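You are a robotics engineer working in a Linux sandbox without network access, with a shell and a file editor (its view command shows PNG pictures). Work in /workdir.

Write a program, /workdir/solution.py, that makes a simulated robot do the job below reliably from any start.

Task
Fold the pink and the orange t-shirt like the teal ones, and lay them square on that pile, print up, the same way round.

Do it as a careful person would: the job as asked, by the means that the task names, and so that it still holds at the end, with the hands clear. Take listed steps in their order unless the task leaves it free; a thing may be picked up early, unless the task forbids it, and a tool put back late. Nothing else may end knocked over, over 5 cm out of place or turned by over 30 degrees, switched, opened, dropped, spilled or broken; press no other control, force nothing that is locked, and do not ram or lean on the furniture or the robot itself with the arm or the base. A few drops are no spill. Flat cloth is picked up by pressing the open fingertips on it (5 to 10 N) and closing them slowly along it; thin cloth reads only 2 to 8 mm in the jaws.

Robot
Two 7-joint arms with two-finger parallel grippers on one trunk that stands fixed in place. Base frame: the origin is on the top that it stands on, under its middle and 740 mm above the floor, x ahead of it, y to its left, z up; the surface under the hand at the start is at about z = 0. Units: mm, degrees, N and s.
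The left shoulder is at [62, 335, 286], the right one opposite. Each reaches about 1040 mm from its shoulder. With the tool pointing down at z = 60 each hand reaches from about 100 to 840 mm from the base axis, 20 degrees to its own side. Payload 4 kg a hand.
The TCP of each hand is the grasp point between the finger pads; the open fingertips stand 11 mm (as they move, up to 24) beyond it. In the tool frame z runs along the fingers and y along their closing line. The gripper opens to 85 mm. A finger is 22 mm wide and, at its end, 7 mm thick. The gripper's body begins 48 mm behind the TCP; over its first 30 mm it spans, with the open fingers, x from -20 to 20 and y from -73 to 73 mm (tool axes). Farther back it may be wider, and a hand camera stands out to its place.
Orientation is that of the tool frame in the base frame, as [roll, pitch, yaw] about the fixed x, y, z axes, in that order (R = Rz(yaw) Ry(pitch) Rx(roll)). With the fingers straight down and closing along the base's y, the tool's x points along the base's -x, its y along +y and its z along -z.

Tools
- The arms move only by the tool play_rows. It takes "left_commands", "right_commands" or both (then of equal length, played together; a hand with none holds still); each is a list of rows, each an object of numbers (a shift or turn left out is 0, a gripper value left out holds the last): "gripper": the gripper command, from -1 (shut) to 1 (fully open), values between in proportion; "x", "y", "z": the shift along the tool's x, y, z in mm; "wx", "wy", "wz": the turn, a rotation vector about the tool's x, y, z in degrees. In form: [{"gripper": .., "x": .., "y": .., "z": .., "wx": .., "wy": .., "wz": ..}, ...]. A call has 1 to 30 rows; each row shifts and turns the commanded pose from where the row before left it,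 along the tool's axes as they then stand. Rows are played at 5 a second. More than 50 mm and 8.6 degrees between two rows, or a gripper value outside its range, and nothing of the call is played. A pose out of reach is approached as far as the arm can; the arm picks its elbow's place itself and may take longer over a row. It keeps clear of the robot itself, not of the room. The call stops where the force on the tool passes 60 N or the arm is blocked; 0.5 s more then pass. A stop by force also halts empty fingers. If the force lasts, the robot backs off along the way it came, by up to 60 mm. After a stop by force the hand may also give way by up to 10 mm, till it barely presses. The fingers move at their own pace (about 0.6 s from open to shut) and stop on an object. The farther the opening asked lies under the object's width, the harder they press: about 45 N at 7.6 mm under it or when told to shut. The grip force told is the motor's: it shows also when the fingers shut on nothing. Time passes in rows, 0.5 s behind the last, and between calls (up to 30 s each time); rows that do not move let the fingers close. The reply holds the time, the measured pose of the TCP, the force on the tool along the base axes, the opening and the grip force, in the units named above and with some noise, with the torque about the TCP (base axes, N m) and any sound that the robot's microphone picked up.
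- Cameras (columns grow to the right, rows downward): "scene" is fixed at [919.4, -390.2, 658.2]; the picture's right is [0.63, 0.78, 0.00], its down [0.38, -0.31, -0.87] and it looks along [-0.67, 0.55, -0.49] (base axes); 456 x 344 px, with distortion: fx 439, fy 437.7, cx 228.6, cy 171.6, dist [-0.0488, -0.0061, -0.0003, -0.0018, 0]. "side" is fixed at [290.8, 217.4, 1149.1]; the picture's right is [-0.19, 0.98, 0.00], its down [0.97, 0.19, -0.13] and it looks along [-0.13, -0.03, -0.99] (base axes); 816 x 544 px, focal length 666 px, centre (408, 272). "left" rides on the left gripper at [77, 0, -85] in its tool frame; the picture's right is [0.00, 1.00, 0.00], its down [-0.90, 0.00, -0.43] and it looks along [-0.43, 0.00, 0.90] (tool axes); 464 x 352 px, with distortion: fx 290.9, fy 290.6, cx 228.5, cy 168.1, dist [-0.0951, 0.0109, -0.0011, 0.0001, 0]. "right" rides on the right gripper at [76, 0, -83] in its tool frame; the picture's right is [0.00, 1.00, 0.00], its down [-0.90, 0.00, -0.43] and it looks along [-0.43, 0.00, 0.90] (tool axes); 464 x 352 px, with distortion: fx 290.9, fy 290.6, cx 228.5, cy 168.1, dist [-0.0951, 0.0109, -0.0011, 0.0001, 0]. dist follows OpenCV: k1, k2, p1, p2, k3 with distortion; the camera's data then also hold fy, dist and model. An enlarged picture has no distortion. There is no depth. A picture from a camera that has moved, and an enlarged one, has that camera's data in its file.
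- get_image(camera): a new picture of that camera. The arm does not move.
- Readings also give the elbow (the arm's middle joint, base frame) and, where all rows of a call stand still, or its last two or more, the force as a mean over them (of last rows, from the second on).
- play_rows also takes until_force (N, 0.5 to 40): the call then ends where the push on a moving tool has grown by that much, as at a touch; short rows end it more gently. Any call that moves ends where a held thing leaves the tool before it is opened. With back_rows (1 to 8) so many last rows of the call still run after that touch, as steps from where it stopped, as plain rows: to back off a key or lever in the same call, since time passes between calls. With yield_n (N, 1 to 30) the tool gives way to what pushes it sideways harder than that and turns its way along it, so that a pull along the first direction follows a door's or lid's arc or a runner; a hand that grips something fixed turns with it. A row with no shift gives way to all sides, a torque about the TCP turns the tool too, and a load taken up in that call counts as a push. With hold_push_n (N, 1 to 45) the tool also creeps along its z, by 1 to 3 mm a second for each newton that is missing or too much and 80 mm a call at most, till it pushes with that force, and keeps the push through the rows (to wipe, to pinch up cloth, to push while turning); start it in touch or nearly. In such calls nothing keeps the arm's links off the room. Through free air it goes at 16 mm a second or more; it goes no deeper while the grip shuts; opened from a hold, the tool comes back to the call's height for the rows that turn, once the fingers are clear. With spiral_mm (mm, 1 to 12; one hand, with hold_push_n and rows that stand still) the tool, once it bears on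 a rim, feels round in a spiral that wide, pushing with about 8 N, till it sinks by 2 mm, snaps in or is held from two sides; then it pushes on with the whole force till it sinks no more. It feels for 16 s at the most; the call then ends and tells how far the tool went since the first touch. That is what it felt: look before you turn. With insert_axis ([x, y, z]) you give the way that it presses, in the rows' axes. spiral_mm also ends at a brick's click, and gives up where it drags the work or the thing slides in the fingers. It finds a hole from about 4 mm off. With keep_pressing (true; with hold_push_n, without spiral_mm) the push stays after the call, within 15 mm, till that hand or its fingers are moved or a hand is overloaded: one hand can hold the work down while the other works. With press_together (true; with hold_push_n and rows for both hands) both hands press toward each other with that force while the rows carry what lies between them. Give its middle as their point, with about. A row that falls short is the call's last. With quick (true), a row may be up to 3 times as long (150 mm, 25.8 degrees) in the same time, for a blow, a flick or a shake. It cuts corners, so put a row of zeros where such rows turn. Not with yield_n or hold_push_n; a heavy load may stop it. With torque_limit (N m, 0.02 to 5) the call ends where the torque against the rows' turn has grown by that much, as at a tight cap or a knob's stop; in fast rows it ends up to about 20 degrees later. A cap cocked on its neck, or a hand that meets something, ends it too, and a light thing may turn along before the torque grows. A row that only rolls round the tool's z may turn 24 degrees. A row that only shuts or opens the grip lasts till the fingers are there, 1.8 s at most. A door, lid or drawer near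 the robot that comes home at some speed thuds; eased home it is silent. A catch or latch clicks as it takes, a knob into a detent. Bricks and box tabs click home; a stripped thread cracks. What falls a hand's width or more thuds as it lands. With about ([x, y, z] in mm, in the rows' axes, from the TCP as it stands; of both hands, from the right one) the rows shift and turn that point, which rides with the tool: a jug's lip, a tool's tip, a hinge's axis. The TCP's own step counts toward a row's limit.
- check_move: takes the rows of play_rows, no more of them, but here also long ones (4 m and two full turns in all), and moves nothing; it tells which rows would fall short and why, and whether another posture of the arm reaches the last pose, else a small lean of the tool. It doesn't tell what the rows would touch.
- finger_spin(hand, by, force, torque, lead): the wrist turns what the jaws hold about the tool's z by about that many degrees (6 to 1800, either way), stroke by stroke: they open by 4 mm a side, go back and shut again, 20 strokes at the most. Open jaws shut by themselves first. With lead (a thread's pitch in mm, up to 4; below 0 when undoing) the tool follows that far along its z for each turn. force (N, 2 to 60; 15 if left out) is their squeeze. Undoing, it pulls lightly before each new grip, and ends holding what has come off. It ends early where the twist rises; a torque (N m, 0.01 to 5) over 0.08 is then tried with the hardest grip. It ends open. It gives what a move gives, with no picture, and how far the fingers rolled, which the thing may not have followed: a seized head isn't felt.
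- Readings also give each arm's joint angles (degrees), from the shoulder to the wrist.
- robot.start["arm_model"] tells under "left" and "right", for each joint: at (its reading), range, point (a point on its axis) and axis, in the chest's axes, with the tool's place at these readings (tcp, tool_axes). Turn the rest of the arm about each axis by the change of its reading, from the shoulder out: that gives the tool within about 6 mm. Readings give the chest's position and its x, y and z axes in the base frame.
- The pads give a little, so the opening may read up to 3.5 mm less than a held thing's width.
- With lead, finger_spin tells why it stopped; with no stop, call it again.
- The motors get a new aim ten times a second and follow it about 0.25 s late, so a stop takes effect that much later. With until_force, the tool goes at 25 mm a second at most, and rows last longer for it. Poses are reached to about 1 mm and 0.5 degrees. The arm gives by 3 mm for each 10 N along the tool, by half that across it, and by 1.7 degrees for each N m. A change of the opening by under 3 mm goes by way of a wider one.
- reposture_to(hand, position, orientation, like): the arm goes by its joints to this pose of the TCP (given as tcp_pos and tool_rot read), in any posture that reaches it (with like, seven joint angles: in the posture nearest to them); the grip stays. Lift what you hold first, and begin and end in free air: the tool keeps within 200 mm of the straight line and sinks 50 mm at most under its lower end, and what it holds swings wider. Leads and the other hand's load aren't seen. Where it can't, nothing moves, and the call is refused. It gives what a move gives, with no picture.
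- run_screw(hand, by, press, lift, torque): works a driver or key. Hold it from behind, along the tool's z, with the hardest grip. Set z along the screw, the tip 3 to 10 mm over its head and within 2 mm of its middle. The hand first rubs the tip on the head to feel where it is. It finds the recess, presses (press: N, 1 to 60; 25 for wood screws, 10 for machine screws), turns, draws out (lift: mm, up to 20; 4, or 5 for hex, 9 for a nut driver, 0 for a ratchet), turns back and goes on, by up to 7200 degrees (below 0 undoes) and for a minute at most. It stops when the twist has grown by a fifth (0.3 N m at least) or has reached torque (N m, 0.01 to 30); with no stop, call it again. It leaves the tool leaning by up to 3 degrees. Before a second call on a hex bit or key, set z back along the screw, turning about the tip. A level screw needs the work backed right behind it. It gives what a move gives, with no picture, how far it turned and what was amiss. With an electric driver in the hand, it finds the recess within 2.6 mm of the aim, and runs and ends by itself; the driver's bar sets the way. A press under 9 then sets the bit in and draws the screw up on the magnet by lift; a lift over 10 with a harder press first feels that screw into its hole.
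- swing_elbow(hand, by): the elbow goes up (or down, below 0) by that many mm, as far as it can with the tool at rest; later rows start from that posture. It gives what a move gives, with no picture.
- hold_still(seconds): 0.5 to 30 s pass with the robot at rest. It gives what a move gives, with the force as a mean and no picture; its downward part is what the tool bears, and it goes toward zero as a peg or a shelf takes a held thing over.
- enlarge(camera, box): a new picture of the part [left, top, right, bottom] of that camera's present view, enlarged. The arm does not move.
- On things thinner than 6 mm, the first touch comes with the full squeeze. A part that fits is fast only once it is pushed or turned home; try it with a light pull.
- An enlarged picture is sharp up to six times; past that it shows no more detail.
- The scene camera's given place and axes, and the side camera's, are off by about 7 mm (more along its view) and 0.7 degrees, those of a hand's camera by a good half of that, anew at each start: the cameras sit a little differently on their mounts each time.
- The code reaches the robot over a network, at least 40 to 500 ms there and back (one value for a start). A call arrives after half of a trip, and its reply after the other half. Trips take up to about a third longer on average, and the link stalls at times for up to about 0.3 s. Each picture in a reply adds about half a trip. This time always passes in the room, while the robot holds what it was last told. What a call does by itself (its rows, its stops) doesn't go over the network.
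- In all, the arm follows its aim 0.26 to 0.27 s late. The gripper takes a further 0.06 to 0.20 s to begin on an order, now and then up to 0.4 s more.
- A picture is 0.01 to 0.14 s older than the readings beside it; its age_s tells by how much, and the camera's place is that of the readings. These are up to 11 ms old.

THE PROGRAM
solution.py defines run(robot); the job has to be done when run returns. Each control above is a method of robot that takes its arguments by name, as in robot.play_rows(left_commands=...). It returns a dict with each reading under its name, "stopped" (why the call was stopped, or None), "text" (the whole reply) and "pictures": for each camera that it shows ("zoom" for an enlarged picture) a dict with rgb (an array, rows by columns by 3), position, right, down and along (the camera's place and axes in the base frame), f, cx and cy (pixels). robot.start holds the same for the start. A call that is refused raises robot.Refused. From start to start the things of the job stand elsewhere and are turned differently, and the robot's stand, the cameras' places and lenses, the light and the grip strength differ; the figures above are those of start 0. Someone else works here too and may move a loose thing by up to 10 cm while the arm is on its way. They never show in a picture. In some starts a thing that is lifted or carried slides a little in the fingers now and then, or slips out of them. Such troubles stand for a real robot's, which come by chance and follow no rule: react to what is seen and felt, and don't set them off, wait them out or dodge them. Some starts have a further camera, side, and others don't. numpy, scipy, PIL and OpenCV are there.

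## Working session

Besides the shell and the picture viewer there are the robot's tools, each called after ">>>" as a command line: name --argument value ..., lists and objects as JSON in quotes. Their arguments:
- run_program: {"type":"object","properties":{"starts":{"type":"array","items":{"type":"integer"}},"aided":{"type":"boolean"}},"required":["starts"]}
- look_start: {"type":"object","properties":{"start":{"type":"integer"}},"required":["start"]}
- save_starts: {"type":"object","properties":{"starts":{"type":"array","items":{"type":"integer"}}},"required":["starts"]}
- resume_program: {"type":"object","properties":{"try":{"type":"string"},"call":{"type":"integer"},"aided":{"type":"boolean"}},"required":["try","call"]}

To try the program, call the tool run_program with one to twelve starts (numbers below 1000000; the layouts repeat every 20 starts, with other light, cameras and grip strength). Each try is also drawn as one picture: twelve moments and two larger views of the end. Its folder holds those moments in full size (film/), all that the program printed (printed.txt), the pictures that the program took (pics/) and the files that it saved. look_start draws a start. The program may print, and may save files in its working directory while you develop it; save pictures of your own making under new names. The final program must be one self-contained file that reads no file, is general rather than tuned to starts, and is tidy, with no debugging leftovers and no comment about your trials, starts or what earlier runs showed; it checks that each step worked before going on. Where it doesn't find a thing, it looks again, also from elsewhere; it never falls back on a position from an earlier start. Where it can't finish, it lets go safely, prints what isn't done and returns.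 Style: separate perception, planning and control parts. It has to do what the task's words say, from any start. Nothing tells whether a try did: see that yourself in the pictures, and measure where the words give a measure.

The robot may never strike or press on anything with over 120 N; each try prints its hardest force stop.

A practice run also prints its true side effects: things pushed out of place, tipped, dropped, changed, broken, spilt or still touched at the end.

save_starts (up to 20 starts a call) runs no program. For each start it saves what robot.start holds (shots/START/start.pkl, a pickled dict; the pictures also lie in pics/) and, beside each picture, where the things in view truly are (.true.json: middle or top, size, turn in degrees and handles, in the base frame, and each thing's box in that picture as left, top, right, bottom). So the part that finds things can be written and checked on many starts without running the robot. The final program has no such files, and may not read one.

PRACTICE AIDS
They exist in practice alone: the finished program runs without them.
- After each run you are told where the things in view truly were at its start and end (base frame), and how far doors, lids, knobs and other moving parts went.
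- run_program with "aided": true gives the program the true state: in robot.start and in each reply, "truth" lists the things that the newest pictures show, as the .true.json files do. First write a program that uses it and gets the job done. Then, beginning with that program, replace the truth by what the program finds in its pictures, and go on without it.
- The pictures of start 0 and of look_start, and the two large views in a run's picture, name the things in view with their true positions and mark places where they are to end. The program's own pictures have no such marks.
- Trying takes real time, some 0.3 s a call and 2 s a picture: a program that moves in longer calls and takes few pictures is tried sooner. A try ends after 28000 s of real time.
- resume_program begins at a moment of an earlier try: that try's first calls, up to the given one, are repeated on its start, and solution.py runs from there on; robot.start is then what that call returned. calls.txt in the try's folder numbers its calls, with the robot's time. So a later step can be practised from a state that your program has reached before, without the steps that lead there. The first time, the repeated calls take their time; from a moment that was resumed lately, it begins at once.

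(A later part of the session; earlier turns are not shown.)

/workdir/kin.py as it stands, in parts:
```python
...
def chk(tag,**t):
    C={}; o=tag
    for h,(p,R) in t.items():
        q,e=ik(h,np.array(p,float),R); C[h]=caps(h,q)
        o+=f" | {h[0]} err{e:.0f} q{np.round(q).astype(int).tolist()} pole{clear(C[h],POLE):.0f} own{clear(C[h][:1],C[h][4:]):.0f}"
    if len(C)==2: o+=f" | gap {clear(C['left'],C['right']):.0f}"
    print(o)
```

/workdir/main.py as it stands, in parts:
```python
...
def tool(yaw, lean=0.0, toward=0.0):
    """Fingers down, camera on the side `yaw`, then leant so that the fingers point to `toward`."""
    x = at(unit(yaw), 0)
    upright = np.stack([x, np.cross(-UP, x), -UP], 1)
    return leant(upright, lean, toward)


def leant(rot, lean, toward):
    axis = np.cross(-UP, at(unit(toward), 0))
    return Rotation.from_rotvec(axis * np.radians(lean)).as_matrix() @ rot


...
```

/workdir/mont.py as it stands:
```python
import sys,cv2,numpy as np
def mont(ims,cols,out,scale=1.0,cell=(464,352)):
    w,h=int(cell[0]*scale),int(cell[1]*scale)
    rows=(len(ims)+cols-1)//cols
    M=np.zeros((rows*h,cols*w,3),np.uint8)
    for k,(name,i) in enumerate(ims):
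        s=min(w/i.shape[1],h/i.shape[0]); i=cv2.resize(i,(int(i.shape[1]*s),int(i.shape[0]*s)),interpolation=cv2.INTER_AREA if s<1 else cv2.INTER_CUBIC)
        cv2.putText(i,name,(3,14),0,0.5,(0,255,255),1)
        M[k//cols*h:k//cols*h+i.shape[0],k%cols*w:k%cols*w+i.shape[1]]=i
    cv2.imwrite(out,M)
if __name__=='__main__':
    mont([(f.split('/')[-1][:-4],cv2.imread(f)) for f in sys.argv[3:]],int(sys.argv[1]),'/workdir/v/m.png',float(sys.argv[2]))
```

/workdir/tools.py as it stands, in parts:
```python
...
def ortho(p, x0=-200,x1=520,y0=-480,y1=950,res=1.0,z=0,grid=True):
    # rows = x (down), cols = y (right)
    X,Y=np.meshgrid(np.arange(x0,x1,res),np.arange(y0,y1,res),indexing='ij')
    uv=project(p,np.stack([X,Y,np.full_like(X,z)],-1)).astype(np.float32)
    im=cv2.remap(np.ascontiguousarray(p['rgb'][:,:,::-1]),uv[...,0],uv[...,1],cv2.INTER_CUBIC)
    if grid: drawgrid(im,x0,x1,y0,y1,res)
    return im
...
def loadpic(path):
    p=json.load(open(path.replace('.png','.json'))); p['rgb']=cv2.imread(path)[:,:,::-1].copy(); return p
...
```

>>> run_program --starts '[1,2,3,4,6,7,8,11]'

```text
start 1: the program ran to its end; ended at 156 s after 70 calls; force stops 0; side effects: none; picture: runs/006_start1/film.png
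truly, at the start (base frame, mm): pink t-shirt middle [267.0, -198.0, 9.0]; orange t-shirt middle [259.0, 602.0, 9.0]
truly, at the end (base frame, mm): pink t-shirt middle [-11.0, 544.0, 62.0]; orange t-shirt middle [259.0, 602.0, 9.0]; folded teal t-shirt middle [9.0, 545.0, 31.0], turned 91.0 degrees; folded teal t-shirt middle [9.0, 553.0, 10.0], turned 89.0 degrees
VAR 1 {'colours': ['pink']}

start 2: the program ran to its end; ended at 189 s after 77 calls; force stops 0; side effects: none; picture: runs/006_start2/film.png
truly, at the start (base frame, mm): pink t-shirt middle [249.0, -172.0, 9.0]; orange t-shirt middle [259.0, 602.0, 9.0]
truly, at the end (base frame, mm): pink t-shirt middle [-114.0, 553.0, 54.0]; orange t-shirt middle [259.0, 602.0, 9.0]; folded teal t-shirt middle [9.0, 545.0, 31.0], turned 91.0 degrees; folded teal t-shirt middle [9.0, 553.0, 10.0], turned 89.0 degrees
VAR 2 {'colours': ['pink'], 'side': 'sym', 'scoop': 25}

start 3: the program crashed; ended at 137 s after 49 calls; force stops 0; side effects: shirt pink is still touched; picture: runs/006_start3/film.png
truly, at the start (base frame, mm): pink t-shirt middle [263.0, -210.0, 9.0]; orange t-shirt middle [260.0, 602.0, 9.0]
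truly, at the end (base frame, mm): pink t-shirt middle [259.0, 13.0, 19.0]; orange t-shirt middle [260.0, 602.0, 9.0]; folded teal t-shirt middle [9.0, 545.0, 31.0], turned 91.0 degrees; folded teal t-shirt middle [10.0, 553.0, 10.0], turned 89.0 degrees
VAR 3 {'colours': ['pink'], 'anchored': False}
Traceback (most recent call last):
  File "solution.py", line 524, in run
    print('VAR',k,VAR.get(k)); (ENTRY if 'ENTRY' in globals() else _run)(robot)
                               ~~~~~~~~~~~~~~~~~~~~~~~~~~~~~~~~~~~~~~~~~^^^^^^^
  File "solution.py", line 481, in run
    fold_in_half(arms, strip)
    ~~~~~~~~~~~~^^^^^^^^^^^^^
  File "solution.py", line 429, in fold_in_half
    arms.move(paths, step=30)
    ~~~~~~~~~^^^^^^^^^^^^^^^^
  File "solution.py", line 287, in move
    reply = self.call("play_rows", **{h + "_commands": self.rows(h, fine[h][i:i + 30]) for h in paths}, **options)
  File "solution.py", line 245, in call
    reply = getattr(self.robot, name)(**args)
Refused: row 1 steps farther than a row can; nothing moved

start 4: the program ran to its end; ended at 176 s after 70 calls; force stops 0; side effects: none; picture: runs/006_start4/film.png
truly, at the start (base frame, mm): pink t-shirt middle [272.0, -194.0, 9.0]; orange t-shirt middle [260.0, 602.0, 9.0]
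truly, at the end (base frame, mm): pink t-shirt middle [216.0, -138.0, 10.0]; orange t-shirt middle [7.0, 547.0, 61.0]; folded teal t-shirt middle [9.0, 545.0, 31.0], turned 91.0 degrees; folded teal t-shirt middle [10.0, 553.0, 10.0], turned 89.0 degrees
VAR 4 {'colours': ['orange']}

start 6: the program ran to its end; ended at 209 s after 76 calls; force stops 0; side effects: none; picture: runs/006_start6/film.png
truly, at the start (base frame, mm): pink t-shirt middle [284.0, -200.0, 9.0]; orange t-shirt middle [260.0, 602.0, 9.0]
truly, at the end (base frame, mm): pink t-shirt middle [265.0, -174.0, 12.0]; orange t-shirt middle [-9.0, 553.0, 58.0]; folded teal t-shirt middle [9.0, 545.0, 31.0], turned 91.0 degrees; folded teal t-shirt middle [10.0, 553.0, 10.0], turned 89.0 degrees
VAR 6 {'colours': ['orange'], 'side': 'sym', 'anchored': False}

start 7: the program ran to its end; ended at 164 s after 69 calls; force stops 0; side effects: none; picture: runs/006_start7/film.png
truly, at the start (base frame, mm): pink t-shirt middle [295.0, -213.0, 9.0]; orange t-shirt middle [259.0, 602.0, 9.0]
truly, at the end (base frame, mm): pink t-shirt middle [4.0, 529.0, 63.0]; orange t-shirt middle [259.0, 602.0, 9.0]; folded teal t-shirt middle [9.0, 545.0, 31.0], turned 91.0 degrees; folded teal t-shirt middle [9.0, 553.0, 10.0], turned 89.0 degrees
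VAR 7 {'colours': ['pink'], 'hem_bite': 14, 'hem_w': 26, 'side_bite': 18, 'side_w': 32, 'scoop': 18}

start 8: the program crashed; ended at 26 s after 7 calls; force stops 0; side effects: none; picture: runs/006_start8/film.png
truly, at the start (base frame, mm): pink t-shirt middle [267.0, -206.0, 9.0]; orange t-shirt middle [260.0, 602.0, 9.0]
truly, at the end (base frame, mm): pink t-shirt middle [267.0, -206.0, 9.0]; orange t-shirt middle [260.0, 602.0, 9.0]
VAR 8 {'colours': ['pink'], 'side': 'sym', 'hem_bite': 14, 'hem_w': 26, 'side_bite': 18, 'side_w': 32, 'anchored': False, 'scoop': 18}
Traceback (most recent call last):
  File "solution.py", line 524, in run
    print('VAR',k,VAR.get(k)); (ENTRY if 'ENTRY' in globals() else _run)(robot)
                               ~~~~~~~~~~~~~~~~~~~~~~~~~~~~~~~~~~~~~~~~~^^^^^^^
  File "solution.py", line 475, in run
    lay_face_down(arms, hem)
    ~~~~~~~~~~~~~^^^^^^^^^^^
  File "solution.py", line 345, in lay_face_down
    corner, out = hem[SIDE[h]]
                  ~~~^^^^^^^^^
TypeError: 'NoneType' object is not subscriptable

start 11: the program ran to its end; ended at 168 s after 70 calls; force stops 0; side effects: none; picture: runs/006_start11/film.png
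truly, at the start (base frame, mm): pink t-shirt middle [231.0, -150.0, 9.0]; orange t-shirt middle [259.0, 602.0, 9.0]
truly, at the end (base frame, mm): pink t-shirt middle [108.0, -113.0, 12.0]; orange t-shirt middle [2.0, 559.0, 60.0]; folded teal t-shirt middle [9.0, 545.0, 31.0], turned 91.0 degrees; folded teal t-shirt middle [9.0, 553.0, 10.0], turned 89.0 degrees
VAR 11 {'colours': ['orange'], 'push': 5, 'pick_bite': 28, 'pick_w': 45}
```

```bash
cd /workdir; cat runs/006_start1/log.txt; cat > sheet.py <<'EOF'
import sys,glob,cv2,re
from mont import mont
run=sys.argv[1]; starts=sys.argv[2].split(','); pat=sys.argv[3]; cell=int(sys.argv[4]) if len(sys.argv)>4 else 300
rows=[]
for s in starts:
    fs=sorted([f for f in glob.glob(f'/workdir/runs/{run}_start{s}/[vs][0-9]*.png') if re.search(pat,f.split('/')[-1])],key=lambda f:f.split('/')[-1][1:])
    rows.append([(s+':'+f.split('/')[-1][:-4],cv2.imread(f)) for f in fs])
import numpy as np
cols=int(sys.argv[5]) if len(sys.argv)>5 else max(map(len,rows))
ims=[]
for r in rows: ims+=r+([('',np.zeros((9,9,3),np.uint8))]*(-len(r)%cols) if len(sys.argv)<=6 else [])
mont(ims,cols,'/workdir/v/m.png',1,(cell,cell if 'v' in pat else int(cell*0.76)))
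EOF
python3 sheet.py 006 1,2,4,6,7,11 '^v.*(pink|orange)' 290
```

```text
VAR 1 {'colours': ['pink']}
   stopped stopped in row 9 (left hand): the arm was blocked (upper arm on something outside); the commanded pose is now the measured one
   MISS left 53 [ 67. 560. 374.] [-12.5, -34.6, 44.0, 111.8, 10.3, 85.0, 52.5]
   pile [ 12.8 550.3] 2.0 221.3 181.6
   hem {1: (array([406., -85.]), 11.275437740833489), -1: (array([ 413., -343.]), -8.887047006700122)}
34s/51 pressed |l z25 F[-1, 0, 6] w36.3 |r z25 F[0, 0, 7] w36.7
   slack left [ 1.7 -1.  -0. ]
   slack right [ 0.5 -0.6  0.2]
36s/82 pinched |l z26 F[2, 1, 7] w2.5 |r z26 F[2, -2, 9] w2.5
41s/170 hang |l z451 F[0, 0, -1] w2.5 |r z448 F[1, 0, 0] w2.5
47s/285 laid |l z34 F[2, 0, 1] w2.5 |r z34 F[0, -1, 0] w2.5
50s/321 released |l z125 F[0, -1, 0] w26.4 |r z125 F[0, 0, 0] w25.6
   flat [46.  -1.4] -0.0 444.0 162.4 -162.6
64s/368 pressed |l z27 F[0, 0, 4] w42.0 |r z25 F[2, -1, 4] w42.3
   slack left [ 0.  -0.2 -0.2]
   slack right [-0.7  1.3 -0.3]
67s/414 pinched |l z28 F[0, 3, 9] w2.0 |r z27 F[0, 2, 8] w2.5
70s/485 folded |l z33 F[0, 0, 1] w2.0 |r z30 F[1, 0, 0] w2.5
73s/520 released |l z124 F[0, 0, 1] w25.9 |r z120 F[0, 1, 0] w26.0
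84s/560 pressed |l z25 F[1, 0, 3] w42.2 |r z26 F[-1, 0, 5] w42.7
   slack right [ 0.3  0.7 -0.8]
   slack left [-2.   0.5 -0.1]
87s/592 pinched |l z27 F[1, -2, 5] w3.1 |r z28 F[-1, -2, 8] w5.7
89s/647 folded |l z32 F[0, 0, 0] w3.1 |r z43 F[1, 0, -1] w3.2
92s/678 released |l z121 F[0, 0, 0] w25.5 |r z134 F[0, 0, 0] w26.4
   strip [48.6 -1.4] 0.5 438.9 [(96, -97), (100, -99), (99, -99), (99, -100)]
105s/718 pressed |l z24 F[0, 0, 5] w41.8 |r z24 F[0, -1, 4] w42.8
   slack left [ 0.3 -1.6 -1.2]
   slack right [-0.1 -0.1 -1.8]
107s/757 pinched |l z28 F[2, 0, 6] w6.5 |r z28 F[1, 0, 5] w5.5
114s/912 halved |l z46 F[0, 1, 2] w3.3 |r z47 F[-1, 0, 1] w2.5
118s/968 released |l z141 F[0, 1, 0] w26.7 |r z142 F[0, 0, 0] w26.4
   pack [237.   -0.2] 0.9 218.9 208.3
131s/1006 pressed |l z25 F[1, 1, 5] w55.5 |r z329 F[0, 0, 0] w85.0
   slack left [-0.1  0.6 -0.5]
134s/1041 pinched |l z30 F[0, 0, 0] w4.3 |r z329 F[0, 0, 0] w85.0
137s/1087 lifted |l z300 F[0, 0, -1] w4.3 |r z329 F[0, 0, 1] w85.0
143s/1164 over |l z298 F[0, 0, 0] w4.3 |r z329 F[0, 0, 0] w85.0
148s/1225 placed |l z76 F[1, 1, 2] w4.3 |r z329 F[0, 0, 0] w85.0
151s/1247 released |l z158 F[0, 0, 0] w32.3 |r z329 F[1, 0, 0] w85.0
   stopped stopped in row 5 (left hand): the arm was blocked (upper arm on something outside); the commanded pose is now the measured one
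   MISS left 38 [ 37. 560. 374.] [-13.2, -34.6, 50.3, 108.7, 12.8, 86.0, 54.3]
   result [ -6.4 543.2] -9.0 217.2 234.8
```

View /workdir/v/m.png

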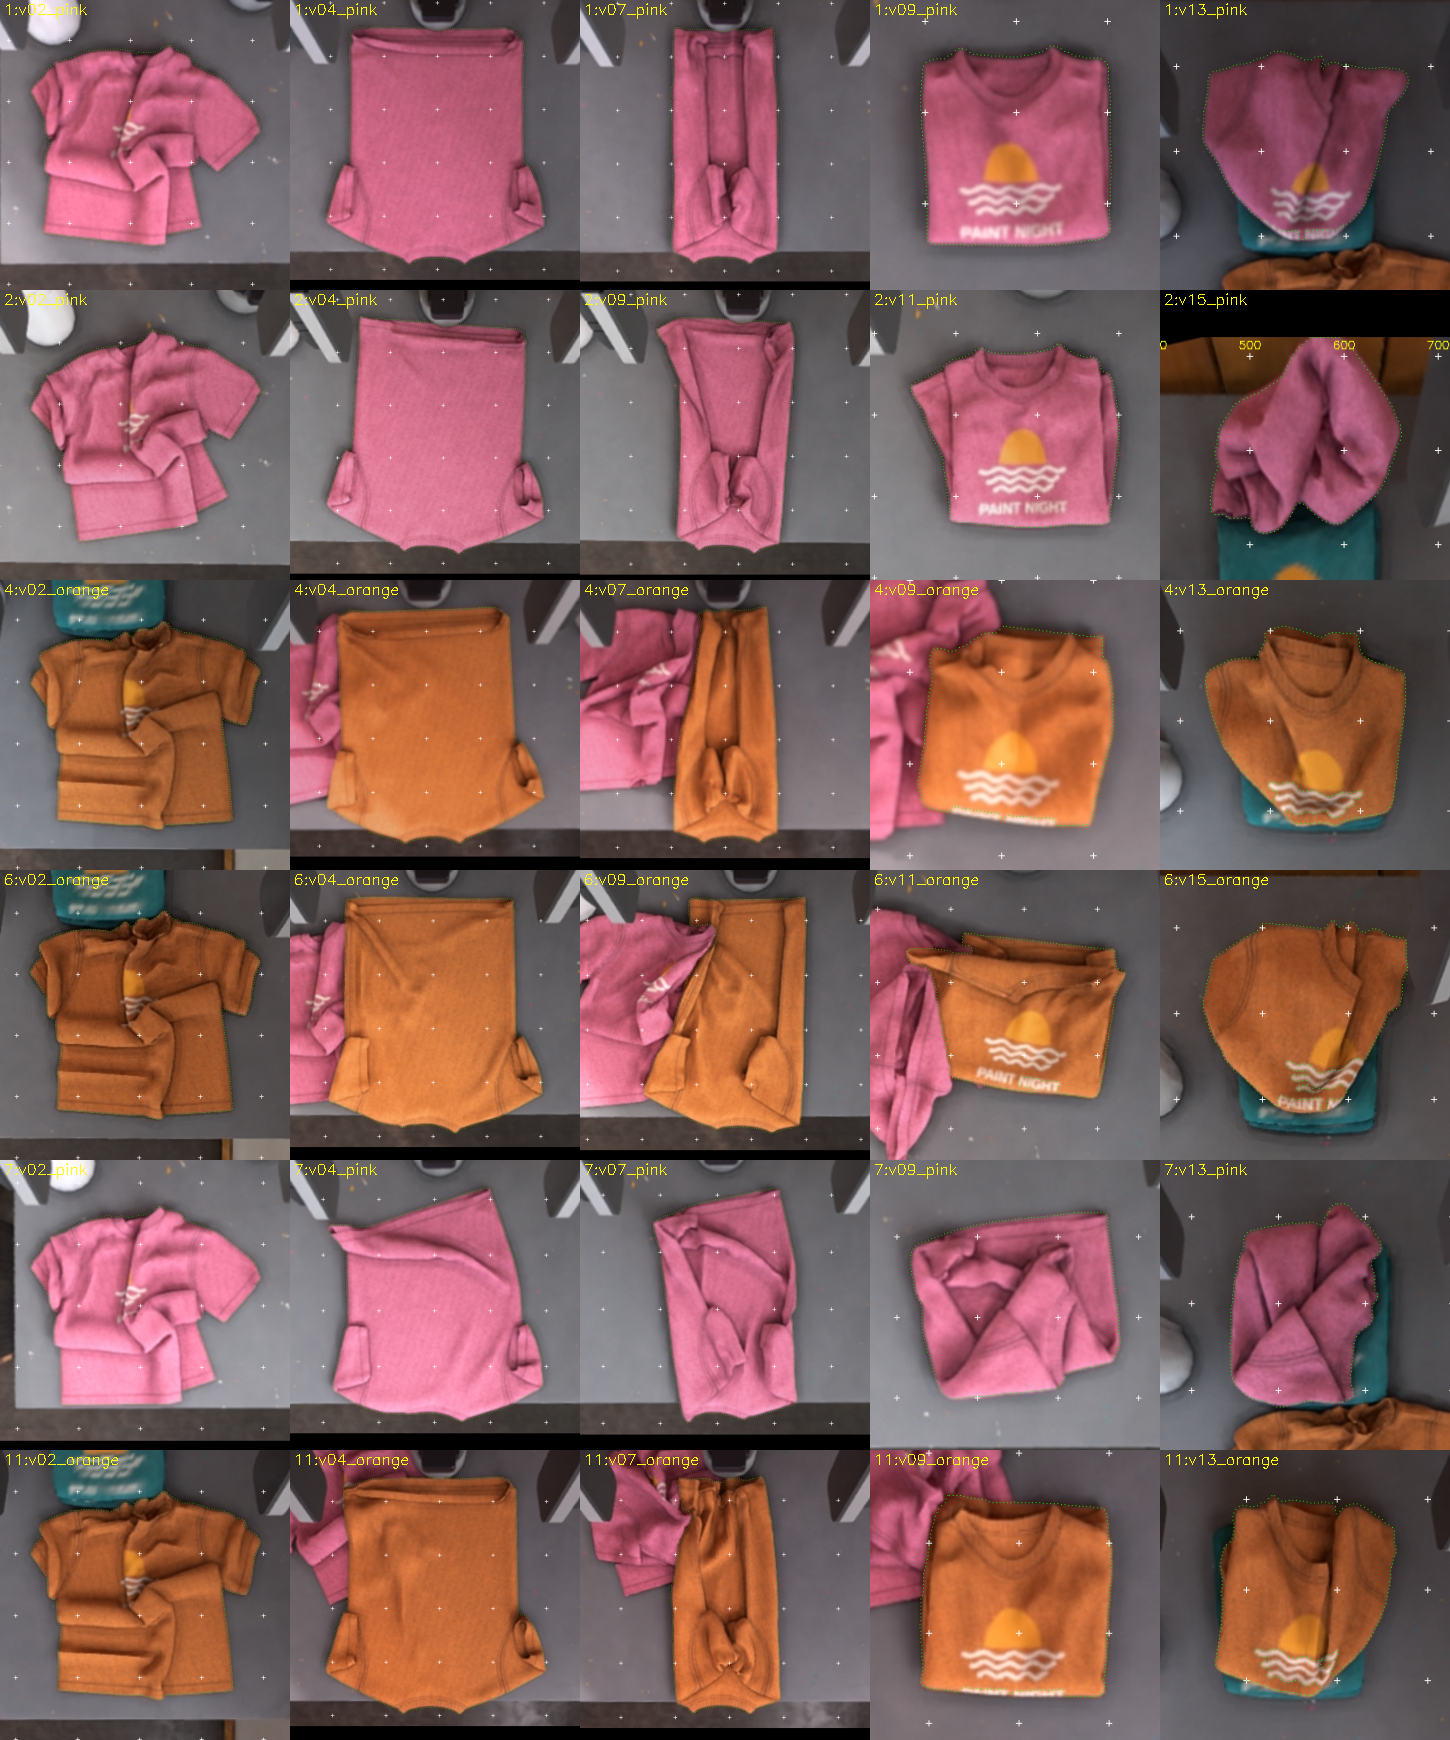

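```bash
cd /workdir; for s in 2 3 4 6 7 8 11; do echo == $s; grep -E 'stopped|MISS|hang|pinched|halved|lifted|strip|pack|flat' runs/006_start$s/log.txt | cut -c1-130 | sed 's/F\[[^]]*\]//g'; tail -2 runs/006_start$s/log.txt | head -1 | cut -c1-30; done | head -120; stat -c '%y %n' runs/006_start*/v01_teal.png; python3 sheet.py 006 1,2,4,11 '^s.*(halved|lifted|over|placed)' 420
```

```text
== 2
   stopped stopped in row 9 (left hand): the arm was blocked (upper arm on something outside); the commanded pose is now the measu
39s/98 pinched |l z26  w3.0 |r z26  w3.4
44s/161 hang |l z450  w3.0 |r z448  w3.4
   flat [43.2  0.9] -2.9 437.9 160.7 -160.9
72s/400 pinched |l z29  w2.0 |r z28  w4.5
101s/725 pinched |l z28  w1.9 |r z28  w0.0
   MISS left 11 [370. 330. 330.] [46.4, -3.1, 43.7, 104.3, 2.2, 77.6, -3.3]
   strip [ 45.  -10.5] 0.0 435.0 [(114, -136), (110, -103), (101, -101), (93, -104)]
134s/993 pinched |l z29  w6.2 |r z28  w7.0
143s/1114 halved |l z47  w5.9 |r z46  w4.3
   pack [227.6 -25.3] 2.6 224.3 254.1
166s/1198 pinched |l z29  w6.7 |r z330  w85.3
169s/1248 lifted |l z301  w6.2 |r z330  w85.3
   stopped stopped in row 30 (left hand): the arm was blocked (upper arm on something outside); the commanded pose is now the meas
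   MISS left 19 [-110.  546.  304.] [-5.9, -36.2, 55.3, 119.7, 45.1, 96.5, -38.8]
   stopped stopped in row 5 (left hand): the arm was blocked (upper arm on something outside); the commanded pose is now the measu
   MISS left 290 [111. 551.  77.] [-5.0, -36.2, 61.4, 126.7, 49.0, 90.5, -42.5]
   stopped stopped in row 4 (left hand): the arm was blocked (upper arm on something outside); the commanded pose is now the measu
   MISS left 111 [ 37. 560. 374.] [15.1, -37.3, 48.5, 110.7, 24.1, 86.3, 15.1]
   MISS left 111 [ 37. 560. 37
== 3
43s/169 pinched |l z26  w1.4 |r z26  w2.8
47s/248 hang |l z451  w1.4 |r z450  w2.8
   flat [45.   3.3] -0.4 454.7 165.5 -164.5
77s/493 pinched |l z28  w0.0 |r z27  w0.0
101s/654 pinched |l z27  w2.4 |r z28  w2.1
   strip [45.4 37.2] 1.7 448.0 [(134, -126), (131, -133), (127, -137), (157, -142)]
128s/844 pinched |l z27  w1.1 |r z28  w1.6
   slack right [-0.7  0.6 -1.5
== 4
   stopped stopped in row 9 (left hand): the arm was blocked (upper arm on something outside); the commanded pose is now the measu
   MISS left 31 [ 67. 560. 374.] [-13.1, -34.4, 47.9, 109.3, 10.4, 86.1, 57.7]
40s/104 pinched |l z26  w3.0 |r z27  w3.1
46s/188 hang |l z450  w3.0 |r z457  w3.1
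   flat [59.8 -6.7] 2.2 437.6 161.1 -160.2
73s/480 pinched |l z28  w3.9 |r z27  w3.8
94s/754 pinched |l z30  w4.2 |r z30  w3.5
   strip [61.8 21.5] -3.8 433.5 [(62, -65), (77, -77), (90, -91), (98, -96)]
120s/1083 pinched |l z28  w1.7 |r z29  w4.8
128s/1263 halved |l z45  w1.7 |r z47  w4.1
   pack [256.8  17.8] -6.1 209.9 206.7
152s/1412 pinched |l z30  w6.5 |r z333  w85.3
155s/1485 lifted |l z292  w4.2 |r z333  w85.3
170s/1660 released |l z159 F[0
== 6
   stopped stopped in row 9 (left hand): the arm was blocked (upper arm on something outside); the commanded pose is now the measu
   MISS left 39 [ 67. 560. 374.] [-11.4, -34.8, 46.6, 110.2, 11.2, 86.1, 53.7]
49s/240 pinched |l z26  w2.0 |r z28  w2.9
56s/323 hang |l z450  w1.5 |r z455  w2.9
   flat [57.  -5.7] -0.3 436.8 158.2 -157.8
87s/765 pinched |l z28  w6.7 |r z32  w0.0
117s/1164 pinched |l z26  w0.1 |r z30  w6.4
   strip [62.4 17.5] -9.8 427.5 [(91, -128), (106, -97), (121, -119), (135, -145)]
153s/1664 pinched |l z28  w7.0 |r z31  w6.9
   MISS right 22 [ 178. -135.   46.] [59.6, 20.4, -4.8, 144.9, 22.8, 15.2, -175.2]
160s/1805 halved |l z43  w5.6 |r z68  w4.3
   pack [243.2 -19.1] -6.3 207.4 299.2
186s/2047 pinched |l z30  w7.7 |r z327  w84.5
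189s/2104 lifted |l z288  w3.5 |r z327  w84.5
   stopped stopped in row 4 (left hand): the arm was blocked (upper arm on something outside); the commanded pose is now the measu
   MISS left 129 [ 37. 560. 374.] [32.9, -45.3, 45.8, 110.3, 31.9, 93.8, -4.3]
   MISS left 129 [ 37. 560. 37
== 7
36s/82 pinched |l z26  w2.0 |r z26  w2.4
40s/147 hang |l z451  w2.0 |r z452  w2.0
   flat [112.1 -28.4] 9.3 395.5 153.7 -151.4
67s/366 pinched |l z28  w0.9 |r z27  w0.0
   stopped stopped in row 9 (left hand): the held thing left the tool; the commanded pose is now the measured one
   MISS left 20 [390.  40.  36.] [67.4, 50.5, 31.9, 90.1, -12.0, 62.4, -44.2]
   MISS right 8 [162.  31.  33.] [31.8, 40.5, -33.8, 131.0, -4.5, 4.5, -41.5]
86s/541 pinched |l z28  w2.7 |r z28  w2.8
   strip [104.7   6.9] 4.7 391.6 [(110, -123), (121, -114), (106, -110), (103, -104)]
111s/760 pinched |l z28  w4.6 |r z28  w0.0
117s/858 halved |l z45  w4.6 |r z45  w0.0
   pack [286.1  48.2] 6.4 215.8 250.9
139s/1004 pinched |l z33  w4.8 |r z328  w84.8
142s/1066 lifted |l z293  w4.3 |r z328  w84.8
   stopped stopped in row 5 (left hand): the arm was blocked (upper arm on something outside); the commanded pose is now the measu
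   MISS left 19 [ 37. 560. 374.] [-16.3, -34.5, 53.4, 106.8, 11.3, 87.5, 63.5]
   MISS left 19 [ 37. 560. 374
== 8
   pile [ 19.1 545.6] 1.9 213.
== 11
   stopped stopped in row 9 (left hand): the arm was blocked (upper arm on something outside); the commanded pose is now the measu
   MISS left 34 [ 67. 560. 374.] [-14.1, -34.7, 47.0, 110.0, 10.1, 86.1, 57.0]
38s/91 pinched |l z26  w2.2 |r z26  w3.9
44s/180 hang |l z453  w2.2 |r z454  w3.9
   flat [ 55.1 -18.9] 2.5 443.1 157.9 -156.4
71s/500 pinched |l z29  w3.2 |r z27  w2.5
90s/732 pinched |l z32  w2.9 |r z28  w2.9
   strip [61.8 -2.2] -1.3 430.7 [(75, -87), (89, -90), (97, -99), (101, -94)]
116s/1027 pinched |l z29  w1.2 |r z29  w1.9
123s/1223 halved |l z46  w1.2 |r z48  w1.9
   pack [260.2  -3.6] -3.7 218.0 210.1
143s/1356 pinched |l z33  w3.1 |r z330  w85.2
146s/1425 lifted |l z305  w3.1 |r z330  w85.2
   stopped stopped in row 5 (left hand): the arm was blocked (upper arm on something outside); the commanded pose is now the measu
   stopped stopped in row 5 (l
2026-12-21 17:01:58.077194766 +0000 runs/006_start1/v01_teal.png
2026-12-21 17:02:27.845290945 +0000 runs/006_start11/v01_teal.png
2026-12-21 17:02:23.930195996 +0000 runs/006_start2/v01_teal.png
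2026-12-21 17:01:58.398149713 +0000 runs/006_start3/v01_teal.png
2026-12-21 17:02:29.645291007 +0000 runs/006_start4/v01_teal.png
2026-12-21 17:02:25.977290881 +0000 runs/006_start6/v01_teal.png
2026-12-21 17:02:00.745290011 +0000 runs/006_start7/v01_teal.png
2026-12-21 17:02:00.461290001 +0000 runs/006_start8/v01_teal.png
```

View /workdir/v/m.png

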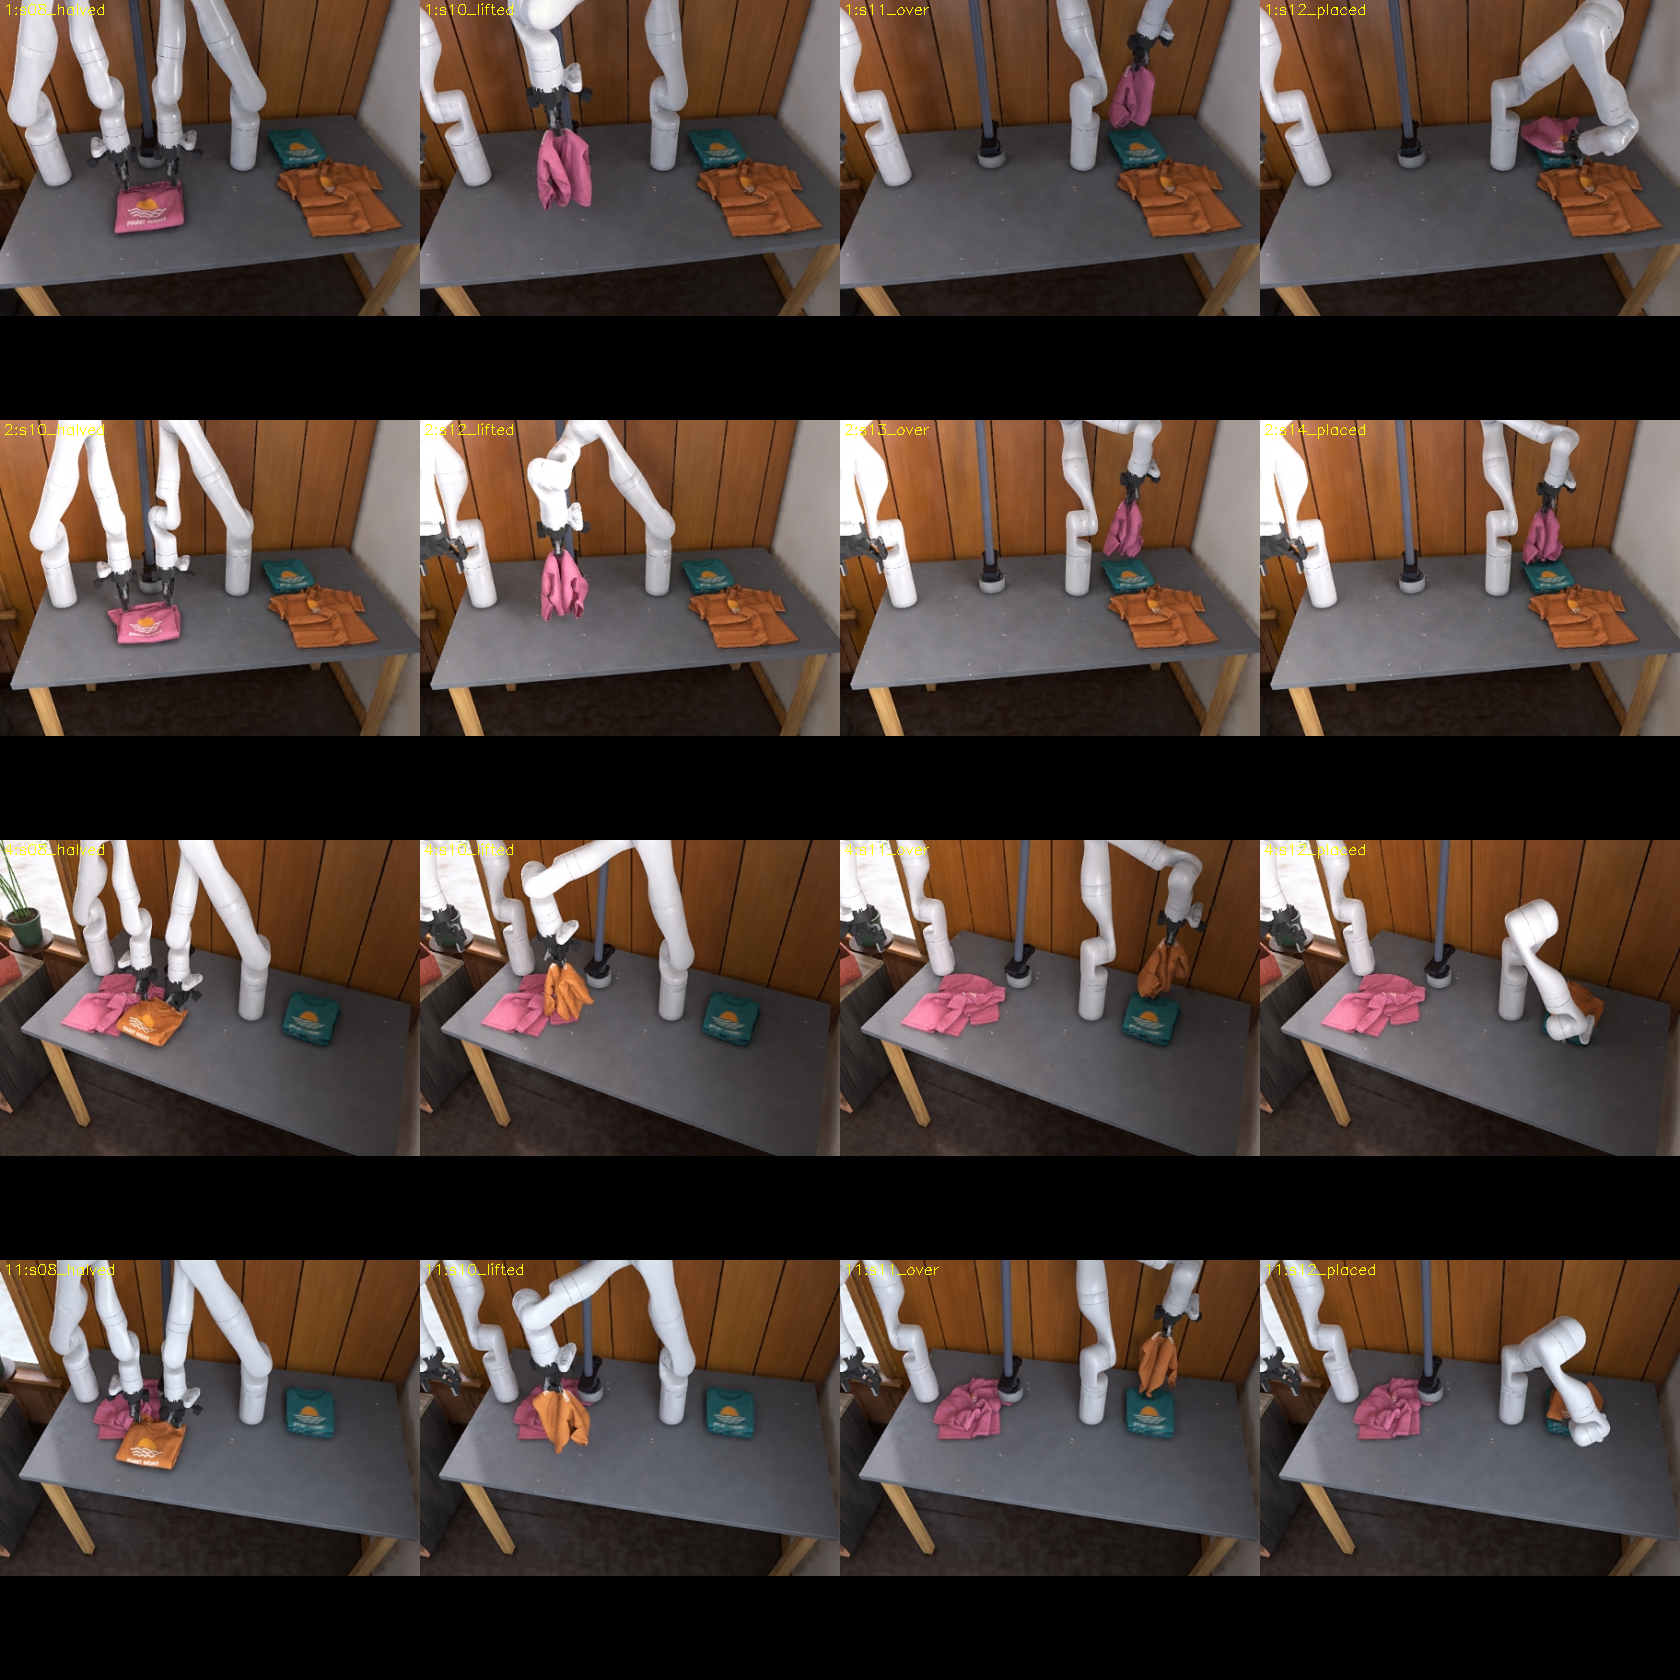

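```bash
cd /workdir; grep -E 'laid' runs/006_start*/log.txt | cut -c1-120; python3 -c "
from kin import *
import main as m
def T(tip,R): return (np.array(tip,float)-24*R[:,2],R)
def Rr(head,lean): return m.tool(head-90,lean,head)
def Ll(yaw,lean,tw): return m.tool(yaw,lean,tw)
chk('pickL',left=T([283,-60,5],Ll(0,40,90)),right=T([370,-420,330],m.tool(0)))
chk('pick',left=T([283,-60,15],Ll(0,14,20)),right=T([435,-60,5],m.leant(m.tool(0,30,90),12,180)))
chk('p0',left=T([283,-30,250],Ll(0,10,0)),right=T([435,-30,250],m.leant(m.tool(0,20,90),12,180)))
chk('p1',left=T([335,188,250],Ll(-30,5,-30)),right=T([465,112,250],Rr(70,25)))
chk('p2',left=T([297,473,250],Ll(-35,0,-30)),right=T([403,367,250],Rr(70,45)))
chk('p3',left=T([130,636,250],Ll(-15,0,-30)),right=T([270,584,250],Rr(90,65)))
for y in(0,-50):
  chk('p4',left=T([-54,648+y,250],Ll(0,0,0)),right=T([97,648+y,250],Rr(110,72)))
  chk('p5',left=T([-54,648+y,185],Ll(0,0,0)),right=T([97,648+y,185],Rr(110,70)))
  chk('p6',left=T([-54,570+y,120],Ll(0,6,-45)),right=T([97,570+y,120],Rr(120,60)))
  chk('p7',left=T([-54,487+y,57],Ll(0,14,-45)),right=T([97,487+y,57],Rr(130,50)))
from tools import *
import glob
fs=sorted(glob.glob('runs/006_start1/pics/*_right.png')); print(fs)
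a=ortho(loadpic(sorted(glob.glob('runs/006_start8/pics/*_right.png'))[-1]),20,500,-420,60,z=5)
b=ortho(loadpic(fs[2]),20,500,-240,240,z=5); c=ortho(loadpic(fs[3]),20,500,-140,140,z=10)
d=cv2.resize(cv2.imread('runs/006_start8/v02_pink.png'),(480,480))
cv2.imwrite('v/m.png',np.hstack([d,b,c]))
"
```

```text
runs/006_start1/log.txt:47s/285 laid |l z34 F[2, 0, 1] w2.5 |r z34 F[0, -1, 0] w2.5
runs/006_start11/log.txt:50s/304 laid |l z36 F[0, 0, 0] w2.2 |r z38 F[3, 2, 8] w3.9
runs/006_start2/log.txt:51s/253 laid |l z32 F[0, 0, 0] w3.0 |r z38 F[-1, 0, 0] w3.4
runs/006_start3/log.txt:53s/341 laid |l z36 F[-1, 0, -1] w1.4 |r z35 F[1, 0, 2] w2.8
runs/006_start4/log.txt:52s/301 laid |l z35 F[1, -1, 1] w3.0 |r z34 F[1, 1, 1] w3.0
runs/006_start6/log.txt:62s/450 laid |l z37 F[0, 0, -1] w1.5 |r z35 F[1, 0, -1] w2.9
runs/006_start7/log.txt:47s/230 laid |l z31 F[0, -1, 1] w2.0 |r z34 F[0, 0, -1] w2.0
pickL | l err0 q[71, 68, 2, 58, 11, 92, -72] pole115 own398 | r err0 q[19, 1, 37, 97, 0, 82, 17] pole252 own262 | gap 128
pick | l err0 q[72, 41, 2, 107, 23, 35, -89] pole111 own332 | r err0 q[14, 47, 2, 107, -52, 43, 28] pole252 own355 | gap 67
p0 | l err0 q[68, 14, 4, 97, 9, 64, -68] pole134 own307 | r err0 q[25, 26, 3, 85, -25, 75, -16] pole252 own381 | gap 56
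p1 | l err0 q[-17, 0, -43, 113, 0, 62, 4] pole252 own225 | r err0 q[43, 25, 3, 86, -18, 48, -51] pole214 own448 | gap 33
p2 | l err0 q[-61, -1, -29, 114, -1, 67, 67] pole252 own174 | r err0 q[62, 38, 2, 77, -21, 22, -64] pole142 own488 | gap 49
p3 | l err0 q[-64, 3, 14, 110, -1, 67, 93] pole252 own201 | r err0 q[72, 58, 2, 55, -80, 19, -4] pole98 own565 | gap 72
p4 | l err0 q[-103, 6, 8, 106, -1, 67, 111] pole251 own228 | r err0 q[79, 69, 3, 37, -84, 32, 1] pole64 own608 | gap 51
p5 | l err0 q[-106, 11, 5, 114, -1, 55, 111] pole251 own222 | r err0 q[79, 73, 3, 37, -87, 31, 6] pole64 own609 | gap 47
p6 | l err0 q[-115, 14, 4, 127, -4, 45, 121] pole251 own162 | r err0 q[75, 70, 2, 47, -77, 41, 8] pole82 own585 | gap 66
p7 | l err0 q[-127, 23, 3, 137, -4, 35, 133] pole251 own112 | r err0 q[73, 68, 2, 55, -66, 47, 11] pole94 own563 | gap 42
p4 | l err0 q[-103, 0, 10, 113, 0, 67, 113] pole251 own184 | r err0 q[78, 60, 2, 56, -100, 33, 22] pole69 own560 | gap 42
p5 | l err0 q[-105, 5, 9, 121, -1, 54, 115] pole251 own176 | r err0 q[78, 65, 2, 57, -105, 33, 28] pole68 own560 | gap 42
p6 | l err0 q[-118, 9, 6, 134, -3, 43, 126] pole251 own121 | r err0 q[74, 63, 2, 64, -88, 40, 23] pole88 own537 | gap 41
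p7 | l err0 q[-134, 20, 3, 143, -1, 31, 138] pole251 own65 | r err0 q[71, 62, 2, 70, -73, 45, 24] pole100 own516 | gap 16
['runs/006_start1/pics/000_right.png', 'runs/006_start1/pics/010_right.png', 'runs/006_start1/pics/027_right.png', 'runs/006_start1/pics/055_right.png', 'runs/006_start1/pics/071_right.png']
```

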